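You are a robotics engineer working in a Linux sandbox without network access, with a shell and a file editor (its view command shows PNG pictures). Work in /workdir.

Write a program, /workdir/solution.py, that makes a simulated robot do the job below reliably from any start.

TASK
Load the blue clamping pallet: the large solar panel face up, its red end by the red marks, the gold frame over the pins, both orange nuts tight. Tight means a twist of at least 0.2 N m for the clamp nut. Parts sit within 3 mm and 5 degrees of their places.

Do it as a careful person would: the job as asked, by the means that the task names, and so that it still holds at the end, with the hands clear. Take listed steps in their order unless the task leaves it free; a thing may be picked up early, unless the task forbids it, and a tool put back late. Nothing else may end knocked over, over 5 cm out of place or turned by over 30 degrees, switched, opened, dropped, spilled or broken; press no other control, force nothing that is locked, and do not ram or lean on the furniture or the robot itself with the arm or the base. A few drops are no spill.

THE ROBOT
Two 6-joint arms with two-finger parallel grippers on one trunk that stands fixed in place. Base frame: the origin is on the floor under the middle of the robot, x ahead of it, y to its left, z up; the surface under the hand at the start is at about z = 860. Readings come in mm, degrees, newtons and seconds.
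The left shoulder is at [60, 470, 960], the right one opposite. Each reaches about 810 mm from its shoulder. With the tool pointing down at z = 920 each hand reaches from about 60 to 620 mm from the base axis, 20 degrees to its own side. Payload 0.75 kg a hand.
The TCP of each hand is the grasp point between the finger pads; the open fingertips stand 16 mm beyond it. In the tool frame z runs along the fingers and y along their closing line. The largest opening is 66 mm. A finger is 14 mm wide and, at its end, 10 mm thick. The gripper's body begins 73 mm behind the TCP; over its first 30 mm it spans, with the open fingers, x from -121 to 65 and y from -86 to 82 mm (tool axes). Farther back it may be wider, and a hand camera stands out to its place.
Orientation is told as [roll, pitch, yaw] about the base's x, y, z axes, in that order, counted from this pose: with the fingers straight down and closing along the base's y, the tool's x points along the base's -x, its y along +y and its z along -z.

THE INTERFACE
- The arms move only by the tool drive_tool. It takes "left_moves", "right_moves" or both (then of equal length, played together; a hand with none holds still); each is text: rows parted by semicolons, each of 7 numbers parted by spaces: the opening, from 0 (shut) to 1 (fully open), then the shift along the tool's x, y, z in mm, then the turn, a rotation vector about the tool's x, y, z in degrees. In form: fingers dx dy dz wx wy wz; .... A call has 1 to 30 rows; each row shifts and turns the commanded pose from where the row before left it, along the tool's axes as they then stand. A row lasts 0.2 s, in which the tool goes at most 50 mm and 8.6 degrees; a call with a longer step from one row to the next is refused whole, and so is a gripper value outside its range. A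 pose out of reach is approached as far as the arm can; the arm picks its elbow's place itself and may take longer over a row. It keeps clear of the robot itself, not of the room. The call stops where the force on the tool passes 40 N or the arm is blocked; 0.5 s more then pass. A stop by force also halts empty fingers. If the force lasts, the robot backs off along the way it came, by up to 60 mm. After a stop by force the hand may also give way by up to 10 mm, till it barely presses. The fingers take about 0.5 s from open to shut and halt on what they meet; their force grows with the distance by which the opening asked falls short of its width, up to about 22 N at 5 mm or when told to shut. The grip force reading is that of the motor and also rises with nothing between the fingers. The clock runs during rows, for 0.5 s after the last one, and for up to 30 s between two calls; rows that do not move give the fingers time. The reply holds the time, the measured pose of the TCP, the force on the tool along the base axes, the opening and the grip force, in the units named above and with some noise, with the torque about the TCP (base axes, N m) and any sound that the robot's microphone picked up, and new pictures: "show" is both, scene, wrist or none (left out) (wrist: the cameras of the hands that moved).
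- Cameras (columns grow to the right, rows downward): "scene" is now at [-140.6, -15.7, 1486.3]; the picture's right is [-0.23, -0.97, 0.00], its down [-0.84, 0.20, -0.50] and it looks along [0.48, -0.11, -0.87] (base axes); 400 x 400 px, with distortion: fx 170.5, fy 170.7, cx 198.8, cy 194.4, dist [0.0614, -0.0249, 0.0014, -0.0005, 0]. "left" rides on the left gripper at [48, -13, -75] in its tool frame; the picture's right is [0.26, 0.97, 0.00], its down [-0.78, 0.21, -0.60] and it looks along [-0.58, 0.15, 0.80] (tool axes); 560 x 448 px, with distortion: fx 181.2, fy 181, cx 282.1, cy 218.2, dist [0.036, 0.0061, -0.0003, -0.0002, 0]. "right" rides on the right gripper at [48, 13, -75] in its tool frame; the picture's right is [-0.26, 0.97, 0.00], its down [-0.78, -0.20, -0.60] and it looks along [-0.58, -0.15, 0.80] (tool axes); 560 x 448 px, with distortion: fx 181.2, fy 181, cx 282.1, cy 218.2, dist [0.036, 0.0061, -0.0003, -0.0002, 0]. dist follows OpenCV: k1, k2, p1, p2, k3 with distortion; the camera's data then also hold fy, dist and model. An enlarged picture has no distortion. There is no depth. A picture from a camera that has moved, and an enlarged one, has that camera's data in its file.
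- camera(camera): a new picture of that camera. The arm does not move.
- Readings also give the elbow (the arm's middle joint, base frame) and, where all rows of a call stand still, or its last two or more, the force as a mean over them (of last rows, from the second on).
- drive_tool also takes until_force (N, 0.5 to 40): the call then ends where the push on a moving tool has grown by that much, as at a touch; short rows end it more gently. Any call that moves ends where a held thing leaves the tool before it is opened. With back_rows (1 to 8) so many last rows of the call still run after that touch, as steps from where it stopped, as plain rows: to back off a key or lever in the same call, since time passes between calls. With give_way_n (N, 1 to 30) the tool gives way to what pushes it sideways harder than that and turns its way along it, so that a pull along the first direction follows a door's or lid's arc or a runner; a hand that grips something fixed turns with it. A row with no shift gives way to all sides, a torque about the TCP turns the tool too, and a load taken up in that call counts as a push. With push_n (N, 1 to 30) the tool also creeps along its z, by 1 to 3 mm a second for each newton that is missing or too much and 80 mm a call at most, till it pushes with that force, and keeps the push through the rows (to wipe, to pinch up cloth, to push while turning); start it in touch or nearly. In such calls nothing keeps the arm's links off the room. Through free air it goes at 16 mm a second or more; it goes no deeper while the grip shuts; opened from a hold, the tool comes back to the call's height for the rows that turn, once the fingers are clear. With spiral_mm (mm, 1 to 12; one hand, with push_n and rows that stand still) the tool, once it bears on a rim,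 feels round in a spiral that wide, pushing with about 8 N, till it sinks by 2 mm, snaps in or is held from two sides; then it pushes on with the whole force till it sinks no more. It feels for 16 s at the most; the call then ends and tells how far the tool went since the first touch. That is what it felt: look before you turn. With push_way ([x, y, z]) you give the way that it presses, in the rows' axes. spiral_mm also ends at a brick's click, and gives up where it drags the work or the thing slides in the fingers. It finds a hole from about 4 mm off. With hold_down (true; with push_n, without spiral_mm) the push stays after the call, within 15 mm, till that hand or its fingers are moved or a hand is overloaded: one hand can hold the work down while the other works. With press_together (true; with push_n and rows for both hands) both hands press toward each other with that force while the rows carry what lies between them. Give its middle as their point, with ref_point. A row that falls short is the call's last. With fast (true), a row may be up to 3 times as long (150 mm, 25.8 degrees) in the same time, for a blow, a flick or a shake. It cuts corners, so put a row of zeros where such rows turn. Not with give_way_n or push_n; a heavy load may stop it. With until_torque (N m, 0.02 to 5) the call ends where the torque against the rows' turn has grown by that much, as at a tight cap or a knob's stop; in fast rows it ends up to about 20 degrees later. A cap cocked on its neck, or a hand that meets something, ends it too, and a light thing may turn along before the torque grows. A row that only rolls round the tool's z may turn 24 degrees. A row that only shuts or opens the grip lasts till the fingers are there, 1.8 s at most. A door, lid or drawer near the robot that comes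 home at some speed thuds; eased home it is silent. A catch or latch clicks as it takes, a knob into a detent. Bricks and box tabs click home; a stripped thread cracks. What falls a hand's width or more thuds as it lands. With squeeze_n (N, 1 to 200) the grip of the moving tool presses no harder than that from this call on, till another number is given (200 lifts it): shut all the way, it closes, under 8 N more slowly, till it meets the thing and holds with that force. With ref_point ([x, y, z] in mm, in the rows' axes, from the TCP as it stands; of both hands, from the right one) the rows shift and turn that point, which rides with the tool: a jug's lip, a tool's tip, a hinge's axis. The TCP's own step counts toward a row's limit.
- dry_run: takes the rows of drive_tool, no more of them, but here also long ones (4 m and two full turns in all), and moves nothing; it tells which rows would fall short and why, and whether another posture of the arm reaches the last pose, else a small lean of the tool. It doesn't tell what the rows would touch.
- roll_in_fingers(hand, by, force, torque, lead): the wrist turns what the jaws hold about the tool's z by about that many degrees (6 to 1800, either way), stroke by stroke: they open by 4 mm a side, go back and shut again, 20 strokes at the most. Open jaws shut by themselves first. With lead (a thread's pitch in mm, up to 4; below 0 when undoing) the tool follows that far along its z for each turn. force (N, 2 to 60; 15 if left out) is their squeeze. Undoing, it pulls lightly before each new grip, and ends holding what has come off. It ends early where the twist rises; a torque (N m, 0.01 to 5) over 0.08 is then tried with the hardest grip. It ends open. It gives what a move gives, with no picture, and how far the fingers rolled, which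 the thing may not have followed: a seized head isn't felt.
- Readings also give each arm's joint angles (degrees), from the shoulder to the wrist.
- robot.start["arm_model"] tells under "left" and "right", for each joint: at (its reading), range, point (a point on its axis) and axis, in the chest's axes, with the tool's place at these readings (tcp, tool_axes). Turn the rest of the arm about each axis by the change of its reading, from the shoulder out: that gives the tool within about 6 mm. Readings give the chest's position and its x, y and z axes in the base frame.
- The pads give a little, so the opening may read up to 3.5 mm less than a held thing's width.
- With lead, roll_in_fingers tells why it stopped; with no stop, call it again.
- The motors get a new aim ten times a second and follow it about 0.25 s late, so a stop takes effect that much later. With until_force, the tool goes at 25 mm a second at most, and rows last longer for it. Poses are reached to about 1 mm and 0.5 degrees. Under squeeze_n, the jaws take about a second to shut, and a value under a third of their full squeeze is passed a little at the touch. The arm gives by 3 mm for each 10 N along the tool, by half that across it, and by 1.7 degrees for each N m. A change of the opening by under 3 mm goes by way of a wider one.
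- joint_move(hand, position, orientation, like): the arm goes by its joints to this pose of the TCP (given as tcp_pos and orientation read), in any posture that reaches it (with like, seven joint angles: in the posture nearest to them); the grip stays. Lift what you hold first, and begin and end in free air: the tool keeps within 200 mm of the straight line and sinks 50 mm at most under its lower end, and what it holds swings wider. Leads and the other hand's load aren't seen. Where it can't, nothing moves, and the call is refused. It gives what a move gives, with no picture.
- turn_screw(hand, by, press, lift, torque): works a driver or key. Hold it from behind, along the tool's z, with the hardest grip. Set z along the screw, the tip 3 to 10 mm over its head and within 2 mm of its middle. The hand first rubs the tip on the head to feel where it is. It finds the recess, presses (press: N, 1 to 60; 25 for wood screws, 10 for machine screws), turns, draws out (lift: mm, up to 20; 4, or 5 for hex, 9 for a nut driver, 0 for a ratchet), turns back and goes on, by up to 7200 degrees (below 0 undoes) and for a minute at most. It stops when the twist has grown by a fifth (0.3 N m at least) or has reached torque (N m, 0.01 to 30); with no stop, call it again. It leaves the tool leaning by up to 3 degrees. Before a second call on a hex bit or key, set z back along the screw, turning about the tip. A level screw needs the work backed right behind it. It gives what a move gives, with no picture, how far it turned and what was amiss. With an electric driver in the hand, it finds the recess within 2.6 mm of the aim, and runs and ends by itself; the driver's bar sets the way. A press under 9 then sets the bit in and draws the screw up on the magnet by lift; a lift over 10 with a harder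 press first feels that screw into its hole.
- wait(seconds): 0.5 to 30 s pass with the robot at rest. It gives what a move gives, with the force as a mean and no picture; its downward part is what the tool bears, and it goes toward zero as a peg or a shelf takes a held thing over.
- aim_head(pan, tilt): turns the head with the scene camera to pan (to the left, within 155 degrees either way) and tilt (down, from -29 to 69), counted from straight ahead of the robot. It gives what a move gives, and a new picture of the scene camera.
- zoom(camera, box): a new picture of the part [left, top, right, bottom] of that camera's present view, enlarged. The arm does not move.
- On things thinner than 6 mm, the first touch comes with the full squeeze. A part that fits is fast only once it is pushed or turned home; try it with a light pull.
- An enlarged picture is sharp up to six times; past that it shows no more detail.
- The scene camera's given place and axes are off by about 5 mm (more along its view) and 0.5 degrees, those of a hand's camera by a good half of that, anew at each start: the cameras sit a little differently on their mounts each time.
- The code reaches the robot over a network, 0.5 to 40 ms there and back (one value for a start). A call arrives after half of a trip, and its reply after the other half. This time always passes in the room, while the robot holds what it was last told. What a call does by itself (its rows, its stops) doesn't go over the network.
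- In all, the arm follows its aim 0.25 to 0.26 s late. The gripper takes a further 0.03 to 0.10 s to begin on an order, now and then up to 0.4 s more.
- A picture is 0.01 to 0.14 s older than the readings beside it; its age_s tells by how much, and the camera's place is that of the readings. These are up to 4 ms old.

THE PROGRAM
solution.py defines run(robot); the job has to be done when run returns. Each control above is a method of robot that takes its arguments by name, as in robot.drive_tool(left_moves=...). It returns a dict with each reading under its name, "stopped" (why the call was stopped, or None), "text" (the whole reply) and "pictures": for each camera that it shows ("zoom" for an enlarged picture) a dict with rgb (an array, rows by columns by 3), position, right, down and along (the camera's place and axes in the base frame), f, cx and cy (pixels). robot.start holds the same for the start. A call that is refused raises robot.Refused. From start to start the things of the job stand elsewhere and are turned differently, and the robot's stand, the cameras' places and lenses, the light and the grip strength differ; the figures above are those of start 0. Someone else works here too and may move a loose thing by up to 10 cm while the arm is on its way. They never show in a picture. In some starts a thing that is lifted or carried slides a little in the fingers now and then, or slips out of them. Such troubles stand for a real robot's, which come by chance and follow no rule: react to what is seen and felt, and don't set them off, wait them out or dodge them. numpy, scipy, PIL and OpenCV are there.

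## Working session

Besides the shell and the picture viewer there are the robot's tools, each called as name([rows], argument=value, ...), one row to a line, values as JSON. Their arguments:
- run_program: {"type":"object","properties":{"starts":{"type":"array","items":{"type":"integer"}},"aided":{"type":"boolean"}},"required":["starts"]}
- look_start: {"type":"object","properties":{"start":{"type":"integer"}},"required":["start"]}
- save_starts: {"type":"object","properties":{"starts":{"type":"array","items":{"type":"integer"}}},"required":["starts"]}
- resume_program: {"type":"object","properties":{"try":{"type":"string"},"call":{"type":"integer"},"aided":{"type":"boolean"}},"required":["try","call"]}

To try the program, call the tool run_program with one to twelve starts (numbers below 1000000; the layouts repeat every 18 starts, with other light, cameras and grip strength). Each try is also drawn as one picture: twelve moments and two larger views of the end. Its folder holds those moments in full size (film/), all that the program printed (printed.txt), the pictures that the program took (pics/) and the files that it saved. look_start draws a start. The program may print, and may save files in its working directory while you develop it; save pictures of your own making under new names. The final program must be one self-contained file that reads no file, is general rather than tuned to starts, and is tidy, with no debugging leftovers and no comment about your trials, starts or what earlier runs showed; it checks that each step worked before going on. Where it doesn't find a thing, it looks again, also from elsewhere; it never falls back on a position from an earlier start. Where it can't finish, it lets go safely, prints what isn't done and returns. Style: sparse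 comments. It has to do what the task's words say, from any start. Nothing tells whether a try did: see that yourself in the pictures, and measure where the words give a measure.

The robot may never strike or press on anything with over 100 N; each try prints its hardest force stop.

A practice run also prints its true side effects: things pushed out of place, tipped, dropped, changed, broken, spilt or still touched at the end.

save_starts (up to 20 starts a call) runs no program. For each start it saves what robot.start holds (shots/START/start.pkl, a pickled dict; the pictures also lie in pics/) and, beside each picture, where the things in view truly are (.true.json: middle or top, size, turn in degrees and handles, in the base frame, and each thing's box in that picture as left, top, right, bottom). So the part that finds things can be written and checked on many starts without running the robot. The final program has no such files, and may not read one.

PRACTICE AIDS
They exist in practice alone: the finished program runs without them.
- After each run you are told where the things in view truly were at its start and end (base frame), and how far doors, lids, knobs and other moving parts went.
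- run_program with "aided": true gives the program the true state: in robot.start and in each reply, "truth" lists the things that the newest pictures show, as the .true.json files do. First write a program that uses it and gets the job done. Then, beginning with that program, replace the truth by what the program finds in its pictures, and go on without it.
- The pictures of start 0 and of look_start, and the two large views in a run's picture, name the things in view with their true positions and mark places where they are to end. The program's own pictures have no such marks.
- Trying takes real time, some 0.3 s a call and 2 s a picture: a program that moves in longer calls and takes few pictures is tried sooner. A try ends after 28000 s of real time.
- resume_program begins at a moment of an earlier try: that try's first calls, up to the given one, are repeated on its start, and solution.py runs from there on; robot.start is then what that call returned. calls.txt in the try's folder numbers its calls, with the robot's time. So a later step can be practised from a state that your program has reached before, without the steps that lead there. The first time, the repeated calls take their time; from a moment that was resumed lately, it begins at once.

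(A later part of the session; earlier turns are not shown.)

```bash
cd /workdir && cat src/d_3_job.py
```

```text
# ---------------------------------------------------------------- the job

FIRM = (3, 3, 1, 0.5, 0.5, 2)
STROKE, NUT_GRIP, BEARING, PRESS = 160.0, 35.5, 8.0, 14.0
SEATED_TORQUE, LEAST_TORQUE, GOOD_TORQUE = 0.09, 0.27, 0.32


class Job:
    def __init__(self, robot):
        self.arms = {hand: Arm(robot, hand) for hand in SIDE}
        self.bench = Bench(robot)
        self.plan = Planner(self.bench)
        self.arm = self.home = self.origin = None
        self.surveyed = self.inspected = False

    # -------- seeing

    def calibrate(self):
        for arm in self.arms.values():
            arm.park()
            found = [arm.find_camera()]
            for yaw in (-60, 20):
                if found[-1][0] < 0.85:
                    arm.move(upright(330, 330 * SIDE[arm.hand], 1010, yaw * SIDE[arm.hand]))
                    found.append(arm.find_camera())
            arm.mount = max(found, key=lambda f: f[0])[1]
            arm.park()

    def survey(self):
        for arm in self.arms.values():
            arm.park()
        self.arm, self.inspected = None, False
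        for pan, tilt in ((0, 50), (-15, 56), (15, 44)):
            missing = [part for part in self.bench.survey(self.bench.scene_views(pan, tilt)) if part is not self.bench.board]
            if not missing:
                self.surveyed = True
                if self.home is None:
                    self.home = place_of(self.bench.pallet.T)
                return
        raise Trouble("the %s cannot be found" % missing[0].name)

    def picture(self, *parts, margin=0.0):
        arm = self.arm
        if arm.held:
            self.bench.put(arm.held, arm.at @ arm.held_at)
        points = np.vstack([carry(part.T, part.shape.corners) for part in parts])
        return arm.view(np.vstack([points + (x, y, 0) for x in (-margin, margin) for y in (-margin, margin)]))

    def see(self, part, view=None, reach=0.0, doubt=None):
        """Measure a part with the working hand's camera, searching within `reach` of where it was."""
        arm, bench = self.arm, self.bench
        view = view or self.picture(part, margin=0.6 * reach)
        if arm.held not in (None, part):
            view = view.without(arm.held.solids())
        guesses = [part.T]
        if reach:
            places = bench.seek(part, [view], around(part.T, reach), [part.T[2, 3]], yaw_of(part.T) + np.arange(-16, 17, 4))
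            guesses += [pose(T[:3, 3], turn((0, 0, yaw_of(T) - yaw_of(part.T))) @ part.T[:3, :3]) for T in places]
        fit = bench.fit(part, [view], guesses, doubt)
        if fit is None:
            raise Trouble("the %s is not where it was" % part.name)
        lies_flat = part.dragged and not arm.held and not doubt and fit.share > 0.7 and part.T[2, 3] < TABLE + 5
        bench.put(part, arm.level(fit.T) if lies_flat else fit.T)
        if part is arm.held:
            arm.held_at = inv(arm.at) @ part.T

    def face(self, part, aside=0.0):
        """Bring the camera to where it shows the whole part."""
        way = part.T[:2, 3] - shoulder(self.arm.hand)[:2]
        self.arm.opening = 1.0
        self.arm.hover(upright(*part.T[:2, 3], TABLE + 110, np.degrees(np.arctan2(way[1], way[0]))) @ flat(70, aside, 0))

    def use(self, hand):
        """Make this arm the working one: the other goes aside, and this one takes its bearings on the pallet."""
        arm, pallet = self.arms[hand], self.bench.pallet
        if self.arm is not arm:
            if self.arm:
                self.arm.park()
            self.arm, sightings = arm, []
            for aside in (-45, 45) if arm.doubt[5, 5] > 1 else (0,):
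                self.face(pallet, aside)
                self.see(pallet, reach=45)
                self.see(pallet)
                sightings.append(arm.sighting(pallet.T))
            arm.correct(lambda offsets: (sightings[0](offsets) - sightings[-1](offsets))[:2, 3], (0.7, 0.7))
            self.bench.put(pallet, sightings[-1](arm.offsets))
            note("USE", hand, arm.offsets, np.sqrt(np.diag(arm.doubt)), brief(pallet.T))  # dev
        return arm

    def inspect_panel(self):
        """Measure how the panel lies on the board: the room for the fingers depends on it."""
        panel, board = self.bench.panel, self.bench.board
        self.use("right" if panel.T[1, 3] < 40 else "left")
        self.face(panel)
        self.see(panel, reach=40)
        self.see(panel)
        if board.T is not None and np.linalg.norm(board.T[:2, 3] - panel.T[:2, 3]) < 170:
            view = self.picture(board, margin=20).without(panel.solids())
            guesses = self.bench.seek(board, [view], around(board.T, 35), [TABLE], yaw_of(board.T) + np.arange(-8, 9, 2))
            fit = self.bench.fit(board, [view], guesses)
            board.T = fit.T if fit else board.T
        self.inspected = True

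    # -------- handling

    def take(self, part, hand, k):
        """Close the fingers on a part with its k-th grip."""
        arm, grip = self.use(hand), part.grips[k]
        note("TAKE", part.name, hand, k, untwist(grip @ pose((0, 0, TIP), DOWN)))  # dev
        part.costs[k] += 5
        arm.opening = part.opening / OPENING
        arm.hover(part.T @ grip)
        self.see(part, reach=35)
        if overreach(hand, part.T @ grip) > FULL_STRETCH - EASY_STRETCH or self.plan.taking(part)[list(SIDE).index(hand), k] > BARRED + 200:
            raise Trouble("the %s needs another grip" % part.name)
        for above in (28, 14):
            if arm.lower(part.T @ grip, above):
                raise Trouble("the fingers met something over the %s" % part.name)
            self.see(part)
        thin = part is self.bench.panel
        arm.lower(part.T @ grip, -4 if thin else 0, 8 if thin else 3)
        note("  down", arm.lack(part.T @ grip), arm.force)  # dev
        if -arm.lack(part.T @ grip)[2] > part.slack + 1.5:
            raise Trouble("the fingers did not get down beside the %s" % part.name)
        for _ in range(4):
            if arm.lack(part.T @ grip)[2] > (4 if thin else 1.5):
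                arm.nudge(raised(part.T @ grip, -2 * thin))
        arm.bear(3 if thin else 0)
        arm.fingers(0)
        note("  shut", arm.width, arm.force, arm.lack(part.T @ grip))  # dev
        self.check_grip(part)
        arm.held, arm.held_at, self.origin = part, inv(arm.at) @ part.T, part.T if part.seat is None else None
        self.see(part, reach=8)
        part.costs[k] -= 5

    def check_grip(self, part):
        if not -4.5 < self.arm.width - part.width < 2.5:
            raise Trouble("the %s is not held" % part.name)

    def lift(self):
        arm = self.arm
        arm.rise()
        self.check_grip(arm.held)
        self.see(arm.held)
        note("  held", untwist(inv(arm.held_at) @ pose((0, 0, TIP), DOWN)))  # dev

    def release(self):
        arm, part = self.arm, self.arm.held
        arm.bear(3)
        self.bench.put(part, arm.at @ arm.held_at)
        arm.held = None
        arm.fingers(part.opening)
        arm.rise()

    def set_down(self, T):
        arm = self.arm
        target = T @ inv(arm.held_at)
        arm.hover(target)
        arm.lower(target, -3, 8)
        self.release()

    def shift(self, part, hand, k, goal):
        """Bring a part to another place on the table; heavy ones slide there."""
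        note("SHIFT", part.name, hand, k, place_of(part.T), goal)  # dev
        planned, dragged = yaw_of(part.T), part.dragged and part.T[2, 3] < TABLE + 5
        self.take(part, hand, k)
        arm = self.arm
        if dragged:
            start, self.origin = place_of(part.T), None
            start[2] = planned + wrap(start[2] - planned)
            stops = flats(np.linspace(start, goal, 9)) @ inv(flats(start)) @ arm.at
            arm.move(*stops[1:], step=8)
            arm.nudge(stops[-1])
            self.check_grip(part)
            self.release()
        else:
            self.lift()
            self.set_down(flats(goal))
        self.see(part, reach=20)

    def slide(self, part):
        """Draw a flat part out onto the bare table under the shut fingertips."""
        arm, goal = self.arm, self.plan.best_slide(part)
        note("SLIDE", place_of(part.T), goal)  # dev
        touch = flat(0, 0, 3 + TIP)

        def target():
            return pose((part.T @ touch)[:3, 3], upright(0, 0, 0, heading(arm.hand, part.T @ pose(R=DOWN))[0])[:3, :3])

        arm.hover(target())
        self.see(part, reach=20)
        arm.fingers(0)
        if not arm.lower(target(), -5, 10):
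            raise Trouble("the %s was not felt" % part.name)
        way = goal[:2] - part.T[:2, 3]
        steps = int(np.linalg.norm(way) / 3) + 1
        for _ in range(steps):
            arm.go([shifted(arm.aim, (*way / steps, np.clip(0.3 * (arm.force[2] - 11), -1.5, 1.5)))])
            note("   slide", arm.at[:3, 3], arm.force) if LOUD else 0  # dev
        arm.rise()
        self.surveyed = False

    def align(self, seat, reach=0.0):
        """Measure the held part and the pallet in one picture. Tells the tool's goal and how far the part is off its seat."""
        arm, pallet = self.arm, self.bench.pallet
        self.check_grip(arm.held)
        view = self.picture(pallet, arm.held, margin=0.5 * reach)
        self.see(arm.held, self.picture(arm.held) if arm.held in self.bench.nuts else view)
        self.see(pallet, view, reach, (15, 15, 2, 1, 1, 8) if reach else FIRM)
        off = untwist(inv(pallet.T @ seat) @ arm.held.T)
        note("  off", off, arm.force)  # dev
        return pallet.T @ seat @ inv(arm.held_at), off

    def insert(self, seat, entry, play, depth):
        """Lower the held part into its seat. It enters `entry` above it and must come within `depth` of it."""
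        arm = self.arm
        arm.hover(self.bench.pallet.T @ seat @ inv(arm.held_at))
        target, off = self.align(seat, 25)
        if overreach(arm.hand, target) > FULL_STRETCH - EASY_STRETCH:
            raise Trouble("the pallet is out of reach")
        for above in (entry + 13, entry + 5):
            arm.lower(target, above)
            target, off = self.align(seat)
        for _ in range(6):
            arm.lower(target, -4, entry + 8)
            target, off = self.align(seat)
            if off[2] < depth and np.abs(off[:2]).max() < play:
                return
            arm.move(raised(arm.at, 7), step=5)
            target, off = self.align(seat)
        raise Trouble("the %s does not go into its place" % arm.held.name)

    def off_seat(self, part, seat):
        """How far a part that was let go on the pallet is off its seat."""
        pallet = self.bench.pallet
        view = self.picture(pallet)
        self.see(part, self.picture(part) if part in self.bench.nuts else view)
        self.see(pallet, view.without(part.solids()), doubt=FIRM)
        off = untwist(inv(pallet.T @ seat) @ part.T)
        note("  SEATED", part.name, off)  # dev
        return off

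    def place_panel(self, panel):
        seat = panel.seats[0]
        self.insert(seat, 2, 1.3, 1.2)
        self.release()
        off = self.off_seat(panel, seat)
        if np.abs(off[:2]).max() > 1.6 or np.abs(off[3:5]).max() > 1.3 or off[2] > 1.6:
            raise Trouble("the panel is not down in its nest")
        panel.seat, panel.done, self.bench.pallet.shape = seat, True, pallet_with_panel(*off[:2])

    def place_frame(self, frame):
        seat = frame.seats[0]
        self.insert(seat, 15, 2.5, 3)
        self.release()
        off = self.off_seat(frame, seat)
        if np.abs(off).max() > 2.5:
            raise Trouble("the frame is not down over the pins")
        frame.seat, frame.done, self.bench.pallet.shape = seat, True, PALLET_WITH_FRAME

    def place_nut(self, nut):
        """Set the held nut on a stud, the camera looking along the pallet and the wrist free to turn on."""
        arm, seat = self.arm, self.bench.open_seats(nut)[0]
        twisted = heading(arm.hand, self.bench.pallet.T @ seat @ pose(R=DOWN))[1]
        arm.held_at = pose(arm.held_at[:3, 3], DOWN)
        self.insert(seat @ flat(0, 0, 0, (twisted + 25) % 180 - 25 - twisted), 0, 1.8, 1.5)
        nut.seat = raised(seat, -1)
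        self.screw(nut)

    # -------- the nuts

    def nut_gap(self, nut):
        """The height of a nut on its stud over the frame. The pallet may have swung round with it."""
        pallet = self.bench.pallet
        stud, view = carry(pallet.T, nut.seat[:3, 3]), self.picture(pallet, margin=20)
        turns = [pose(stud, turn((0, 0, by))) @ pose(-stud) @ pallet.T for by in (0, -7, -14, -21, -28, -35, -42, -49, -56)]
        fit = self.bench.fit(pallet, [view], turns, (5, 5, 2, 0.5, 0.5, 4), 0.75)
        if fit is None:
            raise Trouble("the pallet is not where it was")
        self.bench.put(pallet, fit.T)
        self.see(nut, reach=6)
        x, y, z = carry(inv(pallet.T), nut.T[:3, 3])
        note("  nut at", x, y, z, brief(pallet.T), *tr(self.arm))  # dev
        if np.hypot(x - nut.seat[0, 3], y) > 4:
            nut.seat = None
            raise Trouble("the nut is not on its stud")
        nut.seat = flat(nut.seat[0, 3], 0, max(z, FRAME_TOP))
        return z - FRAME_TOP

    def regrip(self, nut, wrist=-STROKE):
        """Open the fingers, wind the wrist back and close them on the nut again. Tells its height over the frame."""
        arm, pallet = self.arm, self.bench.pallet
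        arm.bear()
        arm.fingers(nut.opening)
        arm.roll(wrist - arm.joints[5])
        gap = self.nut_gap(nut)
        target = upright(*nut.T[:2, 3], pallet.T[2, 3] + NUT_GRIP + TIP, sum(heading(arm.hand, arm.at)))
        for _ in range(8):
            if (np.abs(arm.lack(target)[:3]) < (1, 1, 1.5)).all():
                break
            arm.nudge(target)
        note("  regrip", arm.lack(target))  # dev
        arm.fingers(0)
        self.check_grip(nut)
        return gap

    def run_down(self, gap):
        """One stroke of the wrist; by steps when the nut is near the frame. Tells whether the nut has come to bear."""
        arm = self.arm
        arm.bear(BEARING)
        for _ in range(int(2 * STROKE / 20) + 1):
            arm.roll(min(STROKE - arm.joints[5], 20 if gap < 1.7 else 360))
            if arm.torque - np.median(arm.idle_torques) > SEATED_TORQUE:
                return True
            arm.idle_torques.append(arm.torque)
            if arm.joints[5] > STROKE - 5:
                break
        return False

    def tighten(self):
        """Bear down on the nut so that the pallet stays, and twist. Tells the torque that was reached."""
        arm, floor = self.arm, self.bench.pallet.T[2, 3] + FRAME_TOP + TIP + 2
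        arm.bear(BEARING)
        for _ in range(8):
            if arm.force[2] < PRESS:
                arm.roll(0, 3)
        torques, reached = [0.0, 0.0], 0.0
        while len(torques) < 16 and reached < GOOD_TORQUE and arm.at[2, 3] > floor:
            arm.roll(4, np.clip(0.4 * (PRESS - arm.force[2]), -1, 2))
            torques.append(arm.torque - np.median(arm.idle_torques))
            reached = max(reached, np.mean(torques[-3:]))
            note("   twist", torques[-1], arm.force, arm.width, arm.at[2, 3] - floor)  # dev
        return reached

    def screw(self, nut):
        """Run the gripped nut down its stud and tighten it."""
        arm, gap, tries = self.arm, nut.seat[2, 3] - FRAME_TOP, 0
        arm.held = None
        for stroke in range(16):
            bears = self.run_down(gap) if tries == 0 else True
            gap = self.regrip(nut)
            if stroke >= 3 and gap > 5.5:
                arm.held, arm.held_at, nut.seat = nut, inv(arm.at) @ nut.T, None
                raise Trouble("the nut does not take the thread")
            if bears and gap < 1.2:
                reached = self.tighten()
                note("TIGHT", reached, np.median(arm.idle_torques))  # dev
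                nut.done, tries = reached > LEAST_TORQUE, tries + 1 if reached > SEATED_TORQUE else 0
                if nut.done or tries > 3:
                    break
        arm.bear()
        arm.fingers(nut.opening)
        self.nut_gap(nut)
        arm.rise()
        if not nut.done:
            raise Trouble("the nut does not come tight")

    # -------- the order of the work

    def pending(self):
        """The parts that are still to be loaded, in their order."""
        bench = self.bench
        nuts = sorted(bench.nuts, key=lambda nut: (nut.seat is None, np.linalg.norm(nut.T[:2, 3] - bench.pallet.T[:2, 3])))
        return [part for part in (bench.panel, bench.frame, *nuts) if not part.done]

    def fetch(self, part, later):
        """Grip a part if one grip reaches both it and its seat; else move the pallet or the part to make that so."""
        plan = self.plan
        cost = plan.loading(part)
        if cost.min() < BARRED:
            hand, k = np.unravel_index(cost.argmin(), cost.shape)
            self.take(part, list(SIDE)[hand], part.seating[k])
            return True

        def ahead(pallet=None):
            return 0.02 * sum(cheapest(plan.loading(other, pallet)) for other in later)

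        moves = [(*plan.best_move(self.bench.pallet, lambda poses: cheapest(plan.loading(part, poses)) + ahead(poses)), self.bench.pallet)]
        if part.seat is None:
            moves.append((*plan.best_move(part, lambda poses: cheapest(plan.loading(part, lies=poses)) + ahead()), part))
        best, hand, k, goal, thing = min(moves, key=lambda move: move[0])
        note("PLAN", part.name, cost.min(), np.array([m[0] for m in moves]))  # dev
        if part is self.bench.panel and plan.taking(part).min() >= BARRED:
            self.slide(part)
        elif best < cost.min() + ahead():
            self.shift(thing, hand, k, goal)
        else:
            raise Trouble("the %s cannot be brought to the pallet" % part.name)
        return False

    def bring_home(self):
        """Slide the pallet back toward where it stood. Tells whether it is as near as it can be brought."""
        def away(poses):
            turned = wrap(np.degrees(np.arctan2(poses[..., 1, 0], poses[..., 0, 0])) - self.home[2])
            return np.hypot(np.linalg.norm(poses[..., :2, 3] - self.home[:2], axis=-1), 1.5 * turned)

        pallet = self.bench.pallet
        if away(pallet.T) < 32:
            return True
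        best, hand, k, goal = self.plan.best_move(pallet, lambda poses: 5 * away(poses))
        if hand is None or away(flats(goal)) > away(pallet.T) - 10:
            return True
        self.shift(pallet, hand, k, goal)
        return False

    def advance(self):
        """Do the next piece of the job. Tells whether any was left."""
        bench = self.bench
        if not self.surveyed:
            self.survey()
        parts = self.pending()
        if not parts:
            return not self.bring_home()
        part = parts[0]
        if part is bench.panel and not self.inspected:
            self.inspect_panel()
        if self.fetch(part, parts[1:]):
            if part.seat is not None:
                self.screw(part)
            else:
                self.lift()
                {"panel": self.place_panel, "frame": self.place_frame, "nut": self.place_nut}[part.name](part)
        return True

    def let_go(self):
        """Put back what the hand holds, and take the hand away."""
        arm = self.arm
        self.surveyed = False
        if arm is None:
            return
        with contextlib.suppress(Trouble):
            if arm.held and self.origin is not None:
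                self.check_grip(arm.held)
                self.set_down(self.origin)
        arm.held = None
        for step in (arm.bear, lambda: arm.fingers(max(arm.width + 9, 38)), arm.rise):
            with contextlib.suppress(Trouble):
                step()


def run(robot):
    job = Job(robot)
    bench, troubles = job.bench, []
    job.calibrate()
    for _ in range(40):
        try:
            if len(troubles) > 11 or not job.advance():
                break
        except (Trouble, robot.Refused) as trouble:
            note("TROUBLE", trouble)  # dev
            troubles.append(trouble)
            job.let_go()
    for arm in job.arms.values():
        with contextlib.suppress(Trouble):
            arm.park()
    left = [part.name for part in (bench.panel, bench.frame, *bench.nuts) if not part.done]
    if left:
        print("Not done: %s. Last trouble: %s." % (", ".join(left), troubles[-1] if troubles else "too many moves"))
    else:
        print("The pallet is loaded and both nuts are tight.")
```

```bash
cd /workdir && cat src/a_geom.py src/c_arm.py
```

```text
"""Load the clamping pallet: solar panel, clamp frame, two nuts."""
import contextlib
import copy
import itertools

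import cv2
import numpy as np
from scipy.spatial.transform import Rotation

TABLE = 860.0
TIP = 16.0
OPENING = 66.0
SIDE = {"left": 1, "right": -1}
DOWN = np.diag([-1.0, 1.0, -1.0])


class Trouble(Exception):
    pass


# ---------------------------------------------------------------- geometry

def turn(vec):
    return Rotation.from_rotvec(vec, degrees=True).as_matrix()


def rotvec(R):
    return Rotation.from_matrix(R[:3, :3]).as_rotvec(degrees=True)


def pose(p=(0, 0, 0), R=None):
    T = np.eye(4)
    T[:3, 3] = p
    if R is not None:
        T[:3, :3] = R
    return T


def flat(x, y, z, yaw=0.0):
    return pose((x, y, z), turn((0, 0, yaw)))


def flats(places):
    """Poses on the table from an array of (x, y, yaw)."""
    T = np.tile(flat(0, 0, TABLE), places.shape[:-1] + (1, 1))
    cos, sin = np.cos(np.radians(places[..., 2])), np.sin(np.radians(places[..., 2]))
    T[..., 0, 0], T[..., 0, 1], T[..., 1, 0], T[..., 1, 1], T[..., :2, 3] = cos, -sin, sin, cos, places[..., :2]
    return T


def place_of(T):
    return np.r_[T[:2, 3], yaw_of(T)]


def twist(v):
    return pose(v[:3], turn(v[3:]))


def untwist(T):
    return np.r_[T[:3, 3], rotvec(T)]


def inv(T):
    return pose(-T[:3, :3].T @ T[:3, 3], T[:3, :3].T)


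def carry(T, points):
    return np.asarray(points, float) @ T[:3, :3].T + T[:3, 3]


def carry_all(poses, points):
    return points @ np.swapaxes(poses[..., :3, :3], -1, -2) + poses[..., None, :3, 3]


def shifted(T, by):
    return pose(T[:3, 3] + by, T[:3, :3])


def yaw_of(T):
    return np.degrees(np.arctan2(T[1, 0], T[0, 0]))


def tilt_of(T):
    return np.degrees(np.arccos(np.clip(T[2, 2], -1, 1)))


def wrap(angle):
    return (angle + 180) % 360 - 180


def excess(value, limit):
    return np.maximum(value - limit, 0)


def unit(v):
    return v / np.maximum(np.linalg.norm(v, axis=-1, keepdims=True), 1e-9)


def corners(box):
    return np.array(list(itertools.product(box[0:2], box[2:4], box[4:6])), float)



# ---------------------------------------------------------------- the arms

UPPER_ARM, FOREARM, HAND = np.hypot(60, 300), 300.0, 200.0
FLANGE = np.array([[0, 0, 1.0], [0, 1, 0], [-1, 0, 0]])
EASY_STRETCH, FULL_STRETCH = 578.0, 597.0
CLEAR = TABLE + 56


def shoulder(hand):
    return np.array([60.0, 470 * SIDE[hand], 960])


def forward(hand, q):
    upper = turn((0, 0, q[0])) @ turn((0, q[1], 0))
    fore = upper @ turn((0, q[2], 0))
    last = fore @ Rotation.from_euler("XYX", q[3:], degrees=True).as_matrix()
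    return pose(shoulder(hand) + upper @ (60, 0, 300) + fore @ (FOREARM, 0, 0) + last @ (HAND, 0, 0), last @ FLANGE)


def wrist_place(hand, T):
    return T[..., :3, 3] - HAND * T[..., :3, 2] - shoulder(hand)


def joints_for(hand, T):
    x, y, z = wrist_place(hand, T)
    d = min(np.linalg.norm((x, y, z)), UPPER_ARM + FOREARM - 3)
    rise = np.arctan2(z, np.hypot(x, y))
    upper = rise + np.arccos((UPPER_ARM ** 2 + d ** 2 - FOREARM ** 2) / (2 * UPPER_ARM * d))
    fore = rise - np.arccos((FOREARM ** 2 + d ** 2 - UPPER_ARM ** 2) / (2 * FOREARM * d))
    swing, lift, pitch = np.degrees([np.arctan2(y, x), np.arctan2(300, 60) - upper, -fore])
    wrist = (turn((0, 0, swing)) @ turn((0, pitch, 0))).T @ T[:3, :3] @ FLANGE.T
    return np.r_[swing, lift, pitch - lift, Rotation.from_matrix(wrist).as_euler("XYX", degrees=True)]


def heading(hand, T):
    """The tool's yaw as (direction of the arm, twist of the wrist against it)."""
    wrist = wrist_place(hand, T)
    swing = np.degrees(np.arctan2(wrist[..., 1], wrist[..., 0]))
    yaw = np.degrees(np.arctan2(-T[..., 1, 0] - T[..., 0, 1], T[..., 1, 1] - T[..., 0, 0]))
    return swing, wrap(yaw - swing)


def overreach(hand, T):
    """How far tool poses lie beyond the arm's easy range; below zero within it."""
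    wrist = wrist_place(hand, T)
    backward = -(unit(wrist[..., :2]) * T[..., :2, 2]).sum(-1)
    return np.max([np.linalg.norm(wrist, axis=-1) - EASY_STRETCH, 2 * (np.abs(heading(hand, T)[1]) - 160), 200 * (backward - 0.42)], 0)


def within_reach(hand, T):
    wrist = wrist_place(hand, T)
    over = excess(np.linalg.norm(wrist[:2]), np.sqrt(FULL_STRETCH ** 2 - wrist[2] ** 2))
    return shifted(T, np.r_[-over * unit(wrist[:2]), 0])


def softness(hand, q):
    """How far each joint's command must lead it: against gravity, and either way against friction."""
    reach = np.linalg.norm(carry(forward(hand, q), (0, 0, -30))[:2] - shoulder(hand)[:2])
    return np.array([0, -0.003 * reach, -0.3, 0, 0, 0]), np.array([0.12, 0.0018 * reach, 0.35, 0.12, 0.2, 0.12])


def upright(x, y, z, yaw):
    return pose((x, y, z), turn((0, 0, yaw)) @ DOWN)


def raised(T, by):
    return shifted(T, (0, 0, by))


class Arm:
    """One arm. `at` is where the tool really is; `aim` is the commanded pose, in the motors' own reckoning."""

    def __init__(self, robot, hand):
        self.robot, self.hand = robot, hand
        self.offsets = np.zeros(6)
        self.doubt = np.diag(np.square([0.3, 1.0, 1.0, 2.0, 2.0, 3.0]))
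        self.mount = nominal_mount(hand)
        self.opening = 1.0
        self.held = self.held_at = None
        self.parked = False
        self.trim = np.zeros(6)
        self.idle_torques = [0.05] * 3
        start = robot.start[hand + "_tcp_pos"]
        self.read(robot.joint_move(hand=hand, position=start, orientation=[0, 0, 0], like=robot.start[hand + "_joint angles"]))
        self.aim = upright(*start, 0)

    def read(self, reply):
        s = -SIDE[self.hand]
        self.joints = np.array(reply[self.hand + "_joint angles"])[[0, 1, 3, 4, 5, 6]] * (s, 1, 1, s, 1, s) - (0, 0, 90, 0, 0, 0)
        self.at = forward(self.hand, self.joints + self.offsets)
        self.width = reply[self.hand + "_width"]
        self.force = np.array(reply[self.hand + "_ft_force"])
        self.torque = reply[self.hand + "_wrist_torque"][2]
        self.reply = reply

    def sighting(self, T):
        """Where a thing that is now seen at T lies, as a function of the joint offsets."""
        joints, seen = self.joints, inv(self.at) @ T
        return lambda offsets: forward(self.hand, joints + offsets) @ seen

    def correct(self, miss, noise):
        """Change the joint offsets so that miss(offsets) comes nearer to zero, unless it is too large to believe."""
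        now = miss(self.offsets)
        slope = np.stack([(miss(self.offsets + 0.01 * e) - now) / 0.01 for e in np.eye(6)], 1)
        self.doubt += np.eye(6) * 0.03 ** 2
        trust = np.linalg.inv(slope @ self.doubt @ slope.T + np.diag(np.square(noise)))
        if now @ trust @ now < 60:
            gain = self.doubt @ slope.T @ trust
            self.offsets = self.offsets - gain @ now
            self.doubt = self.doubt - gain @ slope @ self.doubt
            self.read(self.reply)

    def level(self, T):
        """Correct the joint offsets by a thing seen at T that lies flat on the table."""
        lies = self.sighting(T)
        self.correct(lambda offsets: np.r_[lies(offsets)[2, 3] - TABLE, np.degrees(lies(offsets)[:2, 2])], (0.6, 0.4, 0.4))
        return lies(self.offsets)

    def send(self, aims, **options):
        """Command these poses one after the other."""
        self.parked = False
        for k in range(0, len(aims), 30):
            rows = []
            for aim in aims[k:k + 30]:
                rows.append(" ".join("%.3f" % v for v in (self.opening, *untwist(inv(self.aim) @ aim))))
                self.aim = aim
            self.read(self.robot.drive_tool(**{self.hand + "_moves": ";".join(rows)}, **options))
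            if self.reply["stopped"]:
                note("stopped", self.hand, self.reply["stopped"], self.at[:3, 3], self.force)  # dev
                self.aim = forward(self.hand, self.joints)
                raise Trouble("the %s arm was stopped: %s" % (self.hand, self.reply["stopped"]))

    def go(self, aims, step=40):
        self.send([aim for start, end in zip([self.aim, *aims], aims) for aim in self.way(start, end, step, 8.4)])

    def way(self, start, end, step, angle):
        spin = sum(heading(self.hand, end)) - sum(heading(self.hand, start))
        lean = rotvec((turn((0, 0, spin)) @ start[:3, :3]).T @ end[:3, :3])
        shift = end[:3, 3] - start[:3, 3]
        n = int(max(np.linalg.norm(shift) / step, (abs(spin) + np.linalg.norm(lean)) / angle)) + 1
        return [within_reach(self.hand, pose(start[:3, 3] + shift * t, turn((0, 0, spin * t)) @ start[:3, :3] @ turn(lean * t)))
                for t in np.arange(1, n + 1) / n]

    def joints_at(self, T):
        return joints_for(self.hand, within_reach(self.hand, T)) - self.offsets

    def aim_for(self, q, motion):
        """The command that brings the joints to q when they get there by this motion."""
        sag, play = softness(self.hand, q)
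        return forward(self.hand, q + sag + self.trim + play * np.clip(wrap(motion) / 0.15, -1, 1))

    def move(self, *stops, step=25):
        path = [T for start, end in zip([self.at, *stops], stops) for T in self.way(start, end, step, min(7.0, step / 2))]
        joints = np.array([self.joints, *map(self.joints_at, path)])
        self.trim = np.zeros(6)
        self.go([self.aim_for(q, motion) for q, motion in zip(joints[1:], np.diff(joints, axis=0))])

    def above(self, T):
        """The pose, raised till the fingers and what they hold pass over all that lies on the bench."""
        points = corners((-7, 7, -43, 43, TIP, TIP))
        if self.held:
            points = np.vstack([points, carry(self.held_at, self.held.shape.corners)])
        return raised(T, excess(CLEAR, carry(T, points)[:, 2].min()))

    def rise(self):
        self.move(self.above(self.at), step=12)

    def hover(self, T):
        self.move(self.above(self.at), self.above(T), step=15 if self.held else 25)

    def nudge(self, target, free=False):
        """A short move that also makes up for what the last one fell short; in free air that is a lasting error."""
        sag, play = softness(self.hand, self.joints)
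        aimed = joints_for(self.hand, self.aim)
        lead = wrap(aimed - self.joints) - sag
        self.trim = np.clip(self.trim, lead - play, lead + play)
        if free:
            self.aim, self.trim = forward(self.hand, aimed - self.trim), np.zeros(6)
        q = self.joints_at(target)
        self.go([self.aim_for(q, q - self.joints)], 10)

    def lack(self, target):
        return np.r_[target[:3, 3] - self.at[:3, 3], rotvec(target[:3, :3] @ self.at[:3, :3].T)]

    def lower(self, target, above=0.0, feel=0.0):
        """Come down in steps to `above` the target, keeping over it. Tells whether something was touched,
        which is expected only in the last `feel` mm."""
        friction = 4.0
        for _ in range(45):
            lack = self.lack(target)
            height, aside = -lack[2] - above, np.linalg.norm(lack[:2])
            note("   low", lack, self.force, self.trim) if LOUD else 0  # dev
            if self.force[2] > friction + (4.5 if height < feel else 12):
                return True
            if height < 0.6:
                return False
            drop = float(np.clip(height / 3, 1.3, 9)) * (0.4 if aside > 1 + height / 5 else 1)
            before = self.at[2, 3]
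            self.nudge(raised(target, above + height - drop), height > feel and self.force[2] < friction + 2)
            if before - self.at[2, 3] > 0.7 * drop:
                friction = np.clip(self.force[2], friction, friction + 1)
        return True

    def bear(self, depth=0.0):
        """Let the tool float where it is, or bear down by a command so many mm deeper."""
        self.trim = np.zeros(6)
        self.go([raised(self.aim_for(self.joints, np.zeros(6)), -depth)], 10)

    def roll(self, by, sink=0.0):
        n = int(abs(by) / 21) + 1
        self.send([self.aim @ flat(0, 0, sink * k / n, by * k / n) for k in range(1, n + 1)])

    def fingers(self, width):
        self.opening = float(np.clip(width / OPENING, 0, 1))
        self.go([self.aim] * 3)

    def park(self):
        if not self.parked:
            self.opening = 1.0
            self.move(raised(self.at, excess(TABLE + 110, self.at[2, 3])), upright(300, 440 * SIDE[self.hand], 1080, -20 * SIDE[self.hand]))
            self.parked = True

    def view(self, points=None):
        """The hand camera's picture with the fingers masked; with points, enlarged round them."""
        if points is None:
            pic = self.robot.camera(camera=self.hand)["pictures"][self.hand]
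        else:
            whole = self.robot.start["pictures"][self.hand]
            box = box_round(whole, project(whole, carry(inv(self.at @ self.mount), points)), 3.5)
            pic = self.robot.zoom(camera=self.hand, box=box)["pictures"]["zoom"]
        fingers = [carry(self.at, finger_points(hull, side, self.width)) for side in (1, -1) for hull in FINGER_HULLS]
        view = View(pic, self.at @ self.mount).without(fingers)
        VIEWS.append(dict(pic=pic, at=view.at, tool=self.at, hidden=view.hidden, w=self.width, h=self.hand, fits=[]))  # dev
        return view

    def find_camera(self):
        """Where the camera sits on the hand, from its picture of the open fingertips. Tells how well they showed."""
        pic = self.robot.zoom(camera=self.hand, box=[170, 120, 390, 295])["pictures"]["zoom"]
        view, tips = View(pic, nominal_mount(self.hand)), FingerTips(self.width)
        fit = max((Fit([view], tips, pose((x, y, 0)), (4, 4, 4, 0.2, 0.2, 0.2), (25, 12, 6, 3, 3))
                   for x in (-8, -4, 0, 4, 8) for y in (-5, 0, 5)), key=lambda f: f.count)
        note("camera", self.hand, (inv(fit.T) @ view.at)[:3, 3], fit.share)  # dev
        return fit.share, inv(fit.T) @ view.at


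def box_round(pic, uv, most):
    size = np.array(pic["rgb"].shape[1::-1])
    low, high = np.clip(uv.min(0), 0, size), np.clip(uv.max(0), 0, size)
    span = size * np.clip(((high - low + 12) / size).max(), 1 / most, 1)
    corner = np.clip((low + high - span) / 2, 0, size - span)
    return [int(round(v)) for v in (*corner, *(corner + span))]
```

```bash
cd /workdir && cat src/d_1_scene.py src/d_2_plan.py src/exp.py src/dev_note.py src/z_log.py lg.sh
```

```text
# ---------------------------------------------------------------- the things on the bench

BENCH_DEPTH = 275.0


def grip_pose(station, tip, flip, lean):
    """A tool pose in a part's own frame; `tip` is the height of the fingers' lowest corner."""
    R = turn((0, 0, flip)) @ turn((0, -lean, 0)) @ DOWN
    return pose((station, 0, tip + 7 * abs(np.sin(np.radians(lean)))), R) @ pose((0, 0, -TIP))


class Part:
    """A loose thing. `T` is where it lies; `seat` is its place on the pallet, once it is there.

    A grip is `width` wide and puts the fingertips at the height `tip`, or at most `slack` higher. Grips farther from
    the middle or more leaning than `seating` allows serve only to move the thing about."""

    def __init__(self, name, shape, doubt, width=0, opening=OPENING, tip=0, slack=3, stations=(0,), flips=(0, 180), leans=(0,),
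                 seating=(0, 0), seats=(), dragged=False, extra=()):
        self.name, self.shape, self.doubt, self.seats, self.dragged = name, shape, doubt, seats, dragged
        self.width, self.opening, self.tip, self.slack = width, opening, tip, slack
        self.T = self.seat = None
        self.done = False
        self.boxes = np.array([*shape.boxes, *extra])
        self.half = np.abs(shape.corners[:, :2]).max(0)
        options = np.array(list(itertools.product(stations, flips, leans)), float)
        self.grips = np.array([grip_pose(x, tip, flip, lean) for x, flip, lean in options])
        self.costs = 25 * (options[:, 0] / self.half[0]) ** 2 + np.abs(options[:, 2]) / 3 + (options[:, 2] / 10) ** 2
        self.seating = np.flatnonzero((np.abs(options[:, ::2]) <= seating).all(1))

    def solids(self):
        return [carry(self.T, points) for points in self.shape.solids]

    def footprint(self):
        x, y = (np.linspace(-h, h, int(h / 5) + 2) for h in self.half)
        return carry(self.T, [(i, j, 0) for i in x for j in y])[:, :2]

    def depth(self, points):
        """How far points lie under this part's upper surface."""
        local = carry(inv(self.T), points)[..., None, :]
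        over = ((local[..., :2] > self.boxes[:, [0, 2]] - 1) & (local[..., :2] < self.boxes[:, [1, 3]] + 1)).all(-1)
        return np.where(over, self.boxes[:, 5] - local[..., 2], -99).max(-1)


def room(half, poses, points):
    """The gap between a rectangle at each of these poses and the nearest of the points."""
    gaps = []
    for some in np.array_split(poses, len(poses) // 500 + 1):
        local = (points - some[:, None, :2, 3]) @ some[:, :2, :2]
        gaps.append((np.abs(local) - half).max(-1).min(-1))
    return np.concatenate(gaps)


def front_edge(views):
    """The x of the bench's front edge: a step in brightness, with a slot every 40 mm behind it."""
    xs = np.arange(190.0, 720)
    ground = np.stack(np.meshgrid(xs, np.arange(-150.0, 400, 4), [TABLE], indexing="ij"), -1)[:, :, 0]
    rows = [view.sample(view.rgb.min(2) / np.percentile(view.rgb, 80), view.project(ground), np.nan) for view in views]
    light = np.nan_to_num(np.ma.median(np.ma.masked_invalid(np.hstack(rows)), 1).filled(0))
    slot = np.minimum(np.roll(light, 8), np.roll(light, -8)) - light
    scores = [slot[k + 20:k + 221:40].sum() + 2 * (light[k + 2:k + 14].mean() - light[k - 12:k - 1].mean()) for k in range(12, 300)]
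    return xs[12 + np.argmax(scores)]


class Bench:
    """What lies where, as last seen."""

    def __init__(self, robot):
        self.robot = robot
        self.pallet = Part("pallet", PALLET, (15, 15, 15, 6, 6, 8), 58.3, tip=12, stations=(-35, 35), leans=(0, 10, 20, 30, 36), dragged=True)
        self.panel = Part("panel", PANEL, (15, 15, 15, 12, 12, 8), 50, 59, slack=1, stations=(-27, -16, -8, 0, 8, 16, 27),
                          leans=(-10, 0, 10, 20, 30), seating=(27, 30), seats=[flat(0, 0, PAD_TOP)])
        self.frame = Part("frame", FRAME, (15, 15, 15, 6, 6, 8), 56, tip=1.5, stations=(-55, 0, 55), leans=(-10, 0, 10, 20, 30, 36),
                          seating=(0, 20), seats=[flat(0, 0, PAD_TOP + 3)], dragged=True)
        self.nuts = [Part("nut", NUT, (15, 15, 4, 0.2, 0.2, 0.2), 25, 38, tip=5, flips=range(0, 360, 30), leans=(0, 15, 30),
                          seats=[flat(x, 0, STUD_TOP) for x in (STUD_X, -STUD_X)]) for _ in range(2)]
        self.board = Part("board", BOARD, (15, 15, 2, 1, 1, 8), extra=RIBS)
        self.parts = [self.pallet, self.frame, self.panel, *self.nuts, self.board]
        self.front = None

    def loose(self, *but):
        return [p for p in self.parts if p.T is not None and p.seat is None and p not in but]

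    def open_seats(self, part):
        if part.seat is not None:
            return [part.seat]
        taken = [nut.seat[0, 3] for nut in self.nuts if nut.seat is not None]
        return [seat for seat in part.seats if seat[0, 3] not in taken]

    def put(self, part, T):
        part.T = T
        for rider in self.parts:
            if rider.seat is not None and part is self.pallet:
                rider.T = T @ rider.seat

    def fit(self, part, views, guesses, doubt=None, enough=1.1):
        """The best fit from these guesses, or None where the part does not show there."""
        fits = []
        for T in guesses:
            if not any(f.share > enough and f.count > 100 for f in fits):
                fits.append(Fit(views, part.shape, T, doubt or part.doubt))
        fit = max(fits, key=lambda f: f.count * f.share, default=None)
        if fit: note("  fit", part.name, len(VIEWS) - 1, fit.count, fit.share, brief(fit.T), fit.spread)  # dev
        if fit and VIEWS and views[0].pic is VIEWS[-1]["pic"]: VIEWS[-1]["fits"].append((shape_name(part.shape), fit.T, views[0].hidden))  # dev
        if fit is None or fit.count < 30 or fit.share < 0.45:
            return None
        if part is self.frame and key_contrast(views, fit.T @ flat(0, 0, 0, 180)) > key_contrast(views, fit.T) + 25:
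            fit.T = fit.T @ flat(0, 0, 0, 180)
        return fit

    def seek(self, part, views, area, levels, yaws=range(0, 360, 5), count=1):
        yaws = [0] if part in self.nuts else yaws
        places = [place for level in levels for place in search(views, part.shape, area, level, yaws, count)]
        note("  seek", part.name, [(round(float(s), 2), brief(T)[:4]) for s, T in places])  # dev
        return [T for score, T in places if score > max(0.06, 0.6 * max(score for score, _ in places))]

    def scene_views(self, pan, tilt):
        whole = self.robot.aim_head(pan=pan, tilt=tilt)["pictures"]["scene"]
        near, far = (240, 620) if self.front is None else (self.front, self.front + BENCH_DEPTH)
        views = []
        for y in (-280, 20, 320):
            uv = project(whole, carry(inv(camera_pose(whole)), corners((near, far, y - 170, y + 170, TABLE, TABLE))))
            pic = self.robot.zoom(camera="scene", box=box_round(whole, uv, 6))["pictures"]["zoom"]
            views.append(View(pic, camera_pose(pic)))
        return views

    def survey(self, views):
        """Find all that is not yet on the pallet. Tells what is missing."""
        if self.front is None:
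            self.front = front_edge(views)
            note("front", self.front)  # dev
        missing, found = [], []
        for part in self.parts:
            area = (self.front + 0.9 * part.half[1], self.front + BENCH_DEPTH, -420, 580)
            if part in self.nuts and part.seat is not None and self.pallet in found:
                fit = self.fit(part, views, [part.T], (5, 5, 2, 0.2, 0.2, 0.2))
                if fit is None or np.linalg.norm(fit.T[:3, 3] - part.T[:3, 3]) > 7:
                    part.seat, part.done = None, False
            if part.seat is None:
                others = [solid for other in found if other is not self.pallet for solid in other.solids()]
                clear = [view.without(others) for view in views]
                free = [view.without(self.pallet.solids()) for view in clear] if self.pallet in found else clear
                doubt = (15, 15, 15, 12, 12, 8) if part is self.panel else (15, 15, 1, 0.5, 0.5, 8)
                fit = self.fit(part, free, self.seek(part, free, area, [TABLE], count=3), doubt)
                if fit is None and self.pallet in found and part is not self.board:
                    fit = self.fit(part, clear, self.seek(part, clear, around(self.pallet.T, 110), [TABLE + 15, TABLE + 30], count=2))
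                if fit is None:
                    missing.append(part)
                    continue
                self.put(part, fit.T)
            found.append(part)
        return missing


def around(T, reach):
    return T[0, 3] - reach, T[0, 3] + reach, T[1, 3] - reach, T[1, 3] + reach


def key_contrast(views, T):
    """How much the spot where the frame's key hole should be differs from the gold beside it."""
    spots = np.array([(x, y, 0) for x in (-1, 0, 1) for y in (-1, 0, 1)]) + (*KEY, 8)
    pairs = [(view.colour_at(carry(T, spots)), view.colour_at(carry(T, spots - (0, 12, 0)))) for view in views]
    return max((np.linalg.norm(hole.mean(0) - gold.mean(0)) for hole, gold in pairs if len(hole) and len(gold)), default=np.nan)


# ---------------------------------------------------------------- choosing grips and moves

BARRED = 1000.0
SPARE = 12.0
BODY = np.array([(x, y * side, -73.0) for x, y in ((-121, 30), (-38, 86), (32, 86), (65, 28)) for side in (1, -1)])


def bar(over):
    return np.where(over > 0, BARRED + 10 * over, 0)


class Planner:
    """Costs come as arrays over (..., hand, grip); BARRED or more means that it cannot be done."""

    def __init__(self, bench):
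        self.bench = bench

    def strain(self, tools, spare=0.0):
        """The cost of tool poses, by the arm's reach and by the room under the gripper's body."""
        body = carry_all(tools, BODY)
        floor = TABLE + np.interp(body[..., 0] - self.bench.front, (270, 280, 310, 320), (38, 66, 66, 88))
        overs = [np.maximum(overreach(hand, tools) + spare, 2 * (floor - body[..., 2]).max(-1)) for hand in SIDE]
        return np.stack([bar(over) + 0.2 * excess(over, -25) for over in overs], -2)

    def taking(self, part):
        """The cost of gripping a part where it lies, with the things round it in the fingers' way."""
        lowest = carry(part.T, part.shape.corners)[:, 2].min() - TABLE
        tools = raised(part.T, -lowest if lowest < 2.5 else 0) @ part.grips
        across = np.linspace(part.width / 2 + 2, part.opening / 2 + 10, 6)
        tips = carry_all(tools, np.array([(x, y, TIP) for x in (-7, 0, 7) for y in (*across, *-across)]))
        others = [p for p in self.bench.parts if p.T is not None and p is not part and (p.seat is None or part is not self.bench.pallet)]
        rise = np.max([TABLE - tips[..., 2]] + [p.depth(tips) for p in others], (0, 2))
        return self.strain(tools) + bar(rise - part.slack) + 4 * np.clip(rise, -1, 3) + 4 + part.costs

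    def seating(self, part, pallet=None):
        """The cost of holding a part in its seat, with the pallet where it is or at supposed poses."""
        poses, spare = (self.bench.pallet.T, 0) if pallet is None else (pallet, SPARE)
        costs = [self.strain((poses @ seat)[..., None, :, :] @ part.grips[part.seating], spare) for seat in self.bench.open_seats(part)]
        if part in self.bench.nuts:
            return sum(cost.min(-1, keepdims=True) for cost in costs)
        return costs[0]

    def loading(self, part, pallet=None, lies=None):
        """The cost of bringing a part to its seat with one grip, over its seating grips; `lies` are supposed poses of it."""
        if part.seat is not None and pallet is not None:
            return self.seating(part, pallet)
        take = self.taking(part) if lies is None else self.strain(lies[:, None] @ part.grips, SPARE) + part.costs
        return take[..., part.seating] + self.seating(part, pallet)

    def gap(self, part, places):
        """The free room round a part at these places."""
        bench, poses = self.bench, flats(places.reshape(-1, 3))
        middle = np.abs(poses[:, 0, 3] - bench.front - BENCH_DEPTH / 2)
        gap = BENCH_DEPTH / 2 - middle - np.abs(poses[:, 0, :2]) @ part.half
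        for other in bench.loose(part):
            near = np.linalg.norm(poses[:, :2, 3] - other.T[:2, 3], axis=1) < np.hypot(*part.half) + np.hypot(*other.half) + 40
            if near.any():
                gap[near] = np.minimum(gap[near], room(part.half, poses[near], other.footprint()))
        return gap.reshape(places.shape[:-1])

    def free_places(self, part, turns, dragged):
        """Places that the part can be brought to, each with a cost for its distance and its lack of room."""
        start, front = place_of(part.T), self.bench.front
        xs, ys = np.arange(front + 25, front + BENCH_DEPTH, 10), np.arange(min(start[1], -120) - 30, 400, 10)
        goals = np.array(list(itertools.product(xs, ys, start[2] + np.array(turns))))
        margin = 14 if dragged else 22
        goals = goals[self.gap(part, goals) > margin]
        if dragged:
            least = min(margin, self.gap(part, start) - 2)
            for t in np.arange(1, 10) / 10:
                goals = goals[self.gap(part, start + (goals - start) * t) > least]
        travel = 0.03 * np.linalg.norm(goals - start, axis=1)
        return goals, travel + 0.3 * excess(40, self.gap(part, goals))

    def best_move(self, part, outlook):
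        """The move of a part after which `outlook` of its pose is lowest: (cost, hand, grip, place)."""
        dragged = part.dragged and part.T[2, 3] < TABLE + 5
        goals, cost = self.free_places(part, [0] if part in self.bench.nuts else range(-105, 106, 15) if dragged else range(-180, 180, 20), dragged)
        tools = flats(goals)[:, None] @ part.grips
        grips = self.taking(part) + self.strain(tools, SPARE / 2)
        for k, hand in enumerate(SIDE):
            spin = sum(heading(hand, tools)) - sum(heading(hand, part.T @ part.grips))
            grips[:, k] += BARRED * (dragged & (np.abs(spin - goals[:, 2:] + yaw_of(part.T)) > 90))
        able = grips.min((1, 2), initial=np.inf) < BARRED
        if not able.any():
            return np.inf, None, None, None
        goals, grips = goals[able], grips[able]
        total = grips + (cost[able] + outlook(flats(goals)))[:, None, None]
        goal, hand, grip = np.unravel_index(np.where(grips < BARRED, total, np.inf).argmin(), total.shape)
        return total[goal, hand, grip], list(SIDE)[hand], grip, goals[goal]

    def best_slide(self, part):
        """The nearest place on the bare table for a part that lies where no grip fits."""
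        goals, cost = self.free_places(part, [0], False)
        if not len(goals):
            raise Trouble("there is no room for the %s" % part.name)
        reach = self.strain(flats(goals)[:, None] @ part.grips, SPARE).min((1, 2))
        return goals[(5 * cost + reach).argmin()]


def cheapest(cost):
    return cost.min((-2, -1))
REPLAY=None
def st(a, tag):
    t0, f0 = a.torque, a.force[2]
    r = a.robot.camera(camera=a.hand)
    p = truth(r, "clamping pallet")[0]; n = min(truth(r, "clamp nut"), key=lambda t: np.hypot(*(t["centre"][:2] - a.at[:2, 3])))
    e6 = wrap(joints_for(a.hand, a.aim)[5] - a.joints[5])
    note(tag, "q6 %.0f T %.2f e6 %.1f fz %.0f w %.1f tip %.1f pal %d rel %d" % (a.joints[5], t0, e6, f0, a.width, a.at[2, 3] - TIP - TABLE - 29, p["yaw"], wrap(n["yaw"] - p["yaw"])))
def tighten(self):
    a = self.arm; nut = [n for n in self.bench.nuts if n.seat is not None and not n.done][0]
    a.bear(BEARING)
    for k in range(6):
        a.roll(5); st(a, "light")
    rel = wrap(sum(heading(a.hand, a.at)) - yaw_of(self.bench.pallet.T))
    wrist = (a.joints[5] + rel - 25 + 160) % 180 - 160
    self.regrip(nut, wrist)
    a.bear(BEARING)
    for k in range(16):
        if a.force[2] < 24: a.roll(0, 3); st(a, "press")
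    for k in range(16):
        a.roll(4, np.clip(0.3 * (24 - a.force[2]), -1, 1.5)); st(a, "fwd")
    for k in range(12):
        a.roll(-4); st(a, "back")
    for k in range(4):
        a.roll(20); st(a, "again")
    if any(n.done for n in self.bench.nuts): raise SystemExit
    return 1.0
Job.tighten = tighten
_r0 = run
def run(robot):
    try: _r0(robot)
    except SystemExit: pass
np.set_printoptions(precision=2, suppress=True, linewidth=200)
CALL = [0]
def note(*a):
    if not globals().get("REPLAY") or CALL[0] >= REPLAY[1] - 1:
        print("#%d" % CALL[0], *[round(float(x), 2) if isinstance(x, (float, np.floating)) else x for x in a])
def truth(r, name): return [t for t in r.get('truth', []) if t['name'] == name]
def brief(T): return np.r_[T[:3, 3] - (0, 0, TABLE), yaw_of(T), np.degrees(T[:2, 2])]
VIEWS = []
LOUD = False
def shape_name(shape): return ([k for k, v in globals().items() if v is shape] + ["pallet_with_panel(%.2f,%.2f)" % tuple(shape.boxes[-1, :4].reshape(2, 2).mean(1) - (36.2, 0)) if len(shape.boxes) > 9 and shape.boxes[-1, 0] > 0 else "pallet_with_panel(%.2f,%.2f)" % tuple(shape.boxes[-1, :4].reshape(2, 2).mean(1) + (36.2, 0))])[0]
def tr(a):
    r = LAST[0]
    p = truth(r, "clamping pallet"); n = [t for t in truth(r, "clamp nut") if t["centre"][2] > 880]
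    return [("true", t["centre"], t["yaw"]) for t in p] + [(t["centre"][2], wrap(t["yaw"] - p[0]["yaw"])) for t in n if p]
LAST = [{}]

import pickle as _pk, glob as _gl
REPLAY = globals().get("REPLAY")
class _Rec:
    def __init__(s,robot):
        s._r=robot;s.Refused=robot.Refused;s.old=[]
        if REPLAY: s.old=_pk.load(open(_gl.glob('/workdir/runs/%s*/calls.pkl'%REPLAY[0])[0],'rb'))[:REPLAY[1]+1]
        s.start=s.old[0][2] if s.old else robot.start;s.log=[('start',{},s.start)]
    def __getattr__(s,n):
        f=getattr(s._r,n)
        def g(**k):
            i=len(s.log)
            if i<len(s.old):
                assert s.old[i][0]==n,(i,n,s.old[i][0]);r=s.old[i][2]
            else: r=f(**k)
            s.log.append((n,k,r));CALL[0]=i;LAST[0]=r;return r
        return g
_run=run
def run(robot):
    rec=_Rec(robot)
    import sys,io
    out=sys.stdout;sys.stdout=log=open('log.txt','w',buffering=1)
    try: _run(rec)
    except Exception:
        import traceback;print(traceback.format_exc());print('TROUBLE CRASH',traceback.format_exc()[-120:].replace(chr(10),' '))
    finally:
        sys.stdout=out;log.close();print(''.join(l[:150].rstrip()+'\n' for l in open('log.txt') if any(w in l for w in ('TROUBLE','TIGHT','Not done','is loaded','stopped'))))
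        _pk.dump(rec.log,open('calls.pkl','wb'));_pk.dump(VIEWS,open('views.pkl','wb'))
#!/bin/bash
# lg.sh RUN [from to] : the log without fits; with a range, in full
d=$(ls -d /workdir/runs/$1* | head -1)
if [ -z "$2" ]; then grep -v "seek\|  fit\|twist\|regrip\|  down\|  shut\|  held\|camera" $d/log.txt | cut -c1-170
else awk -v a=$2 -v b=$3 '{n=substr($1,2)+0; if(n>=a&&n<=b) print}' $d/log.txt | sed 's/array//g; s/  */ /g' | cut -c1-190; fi
```

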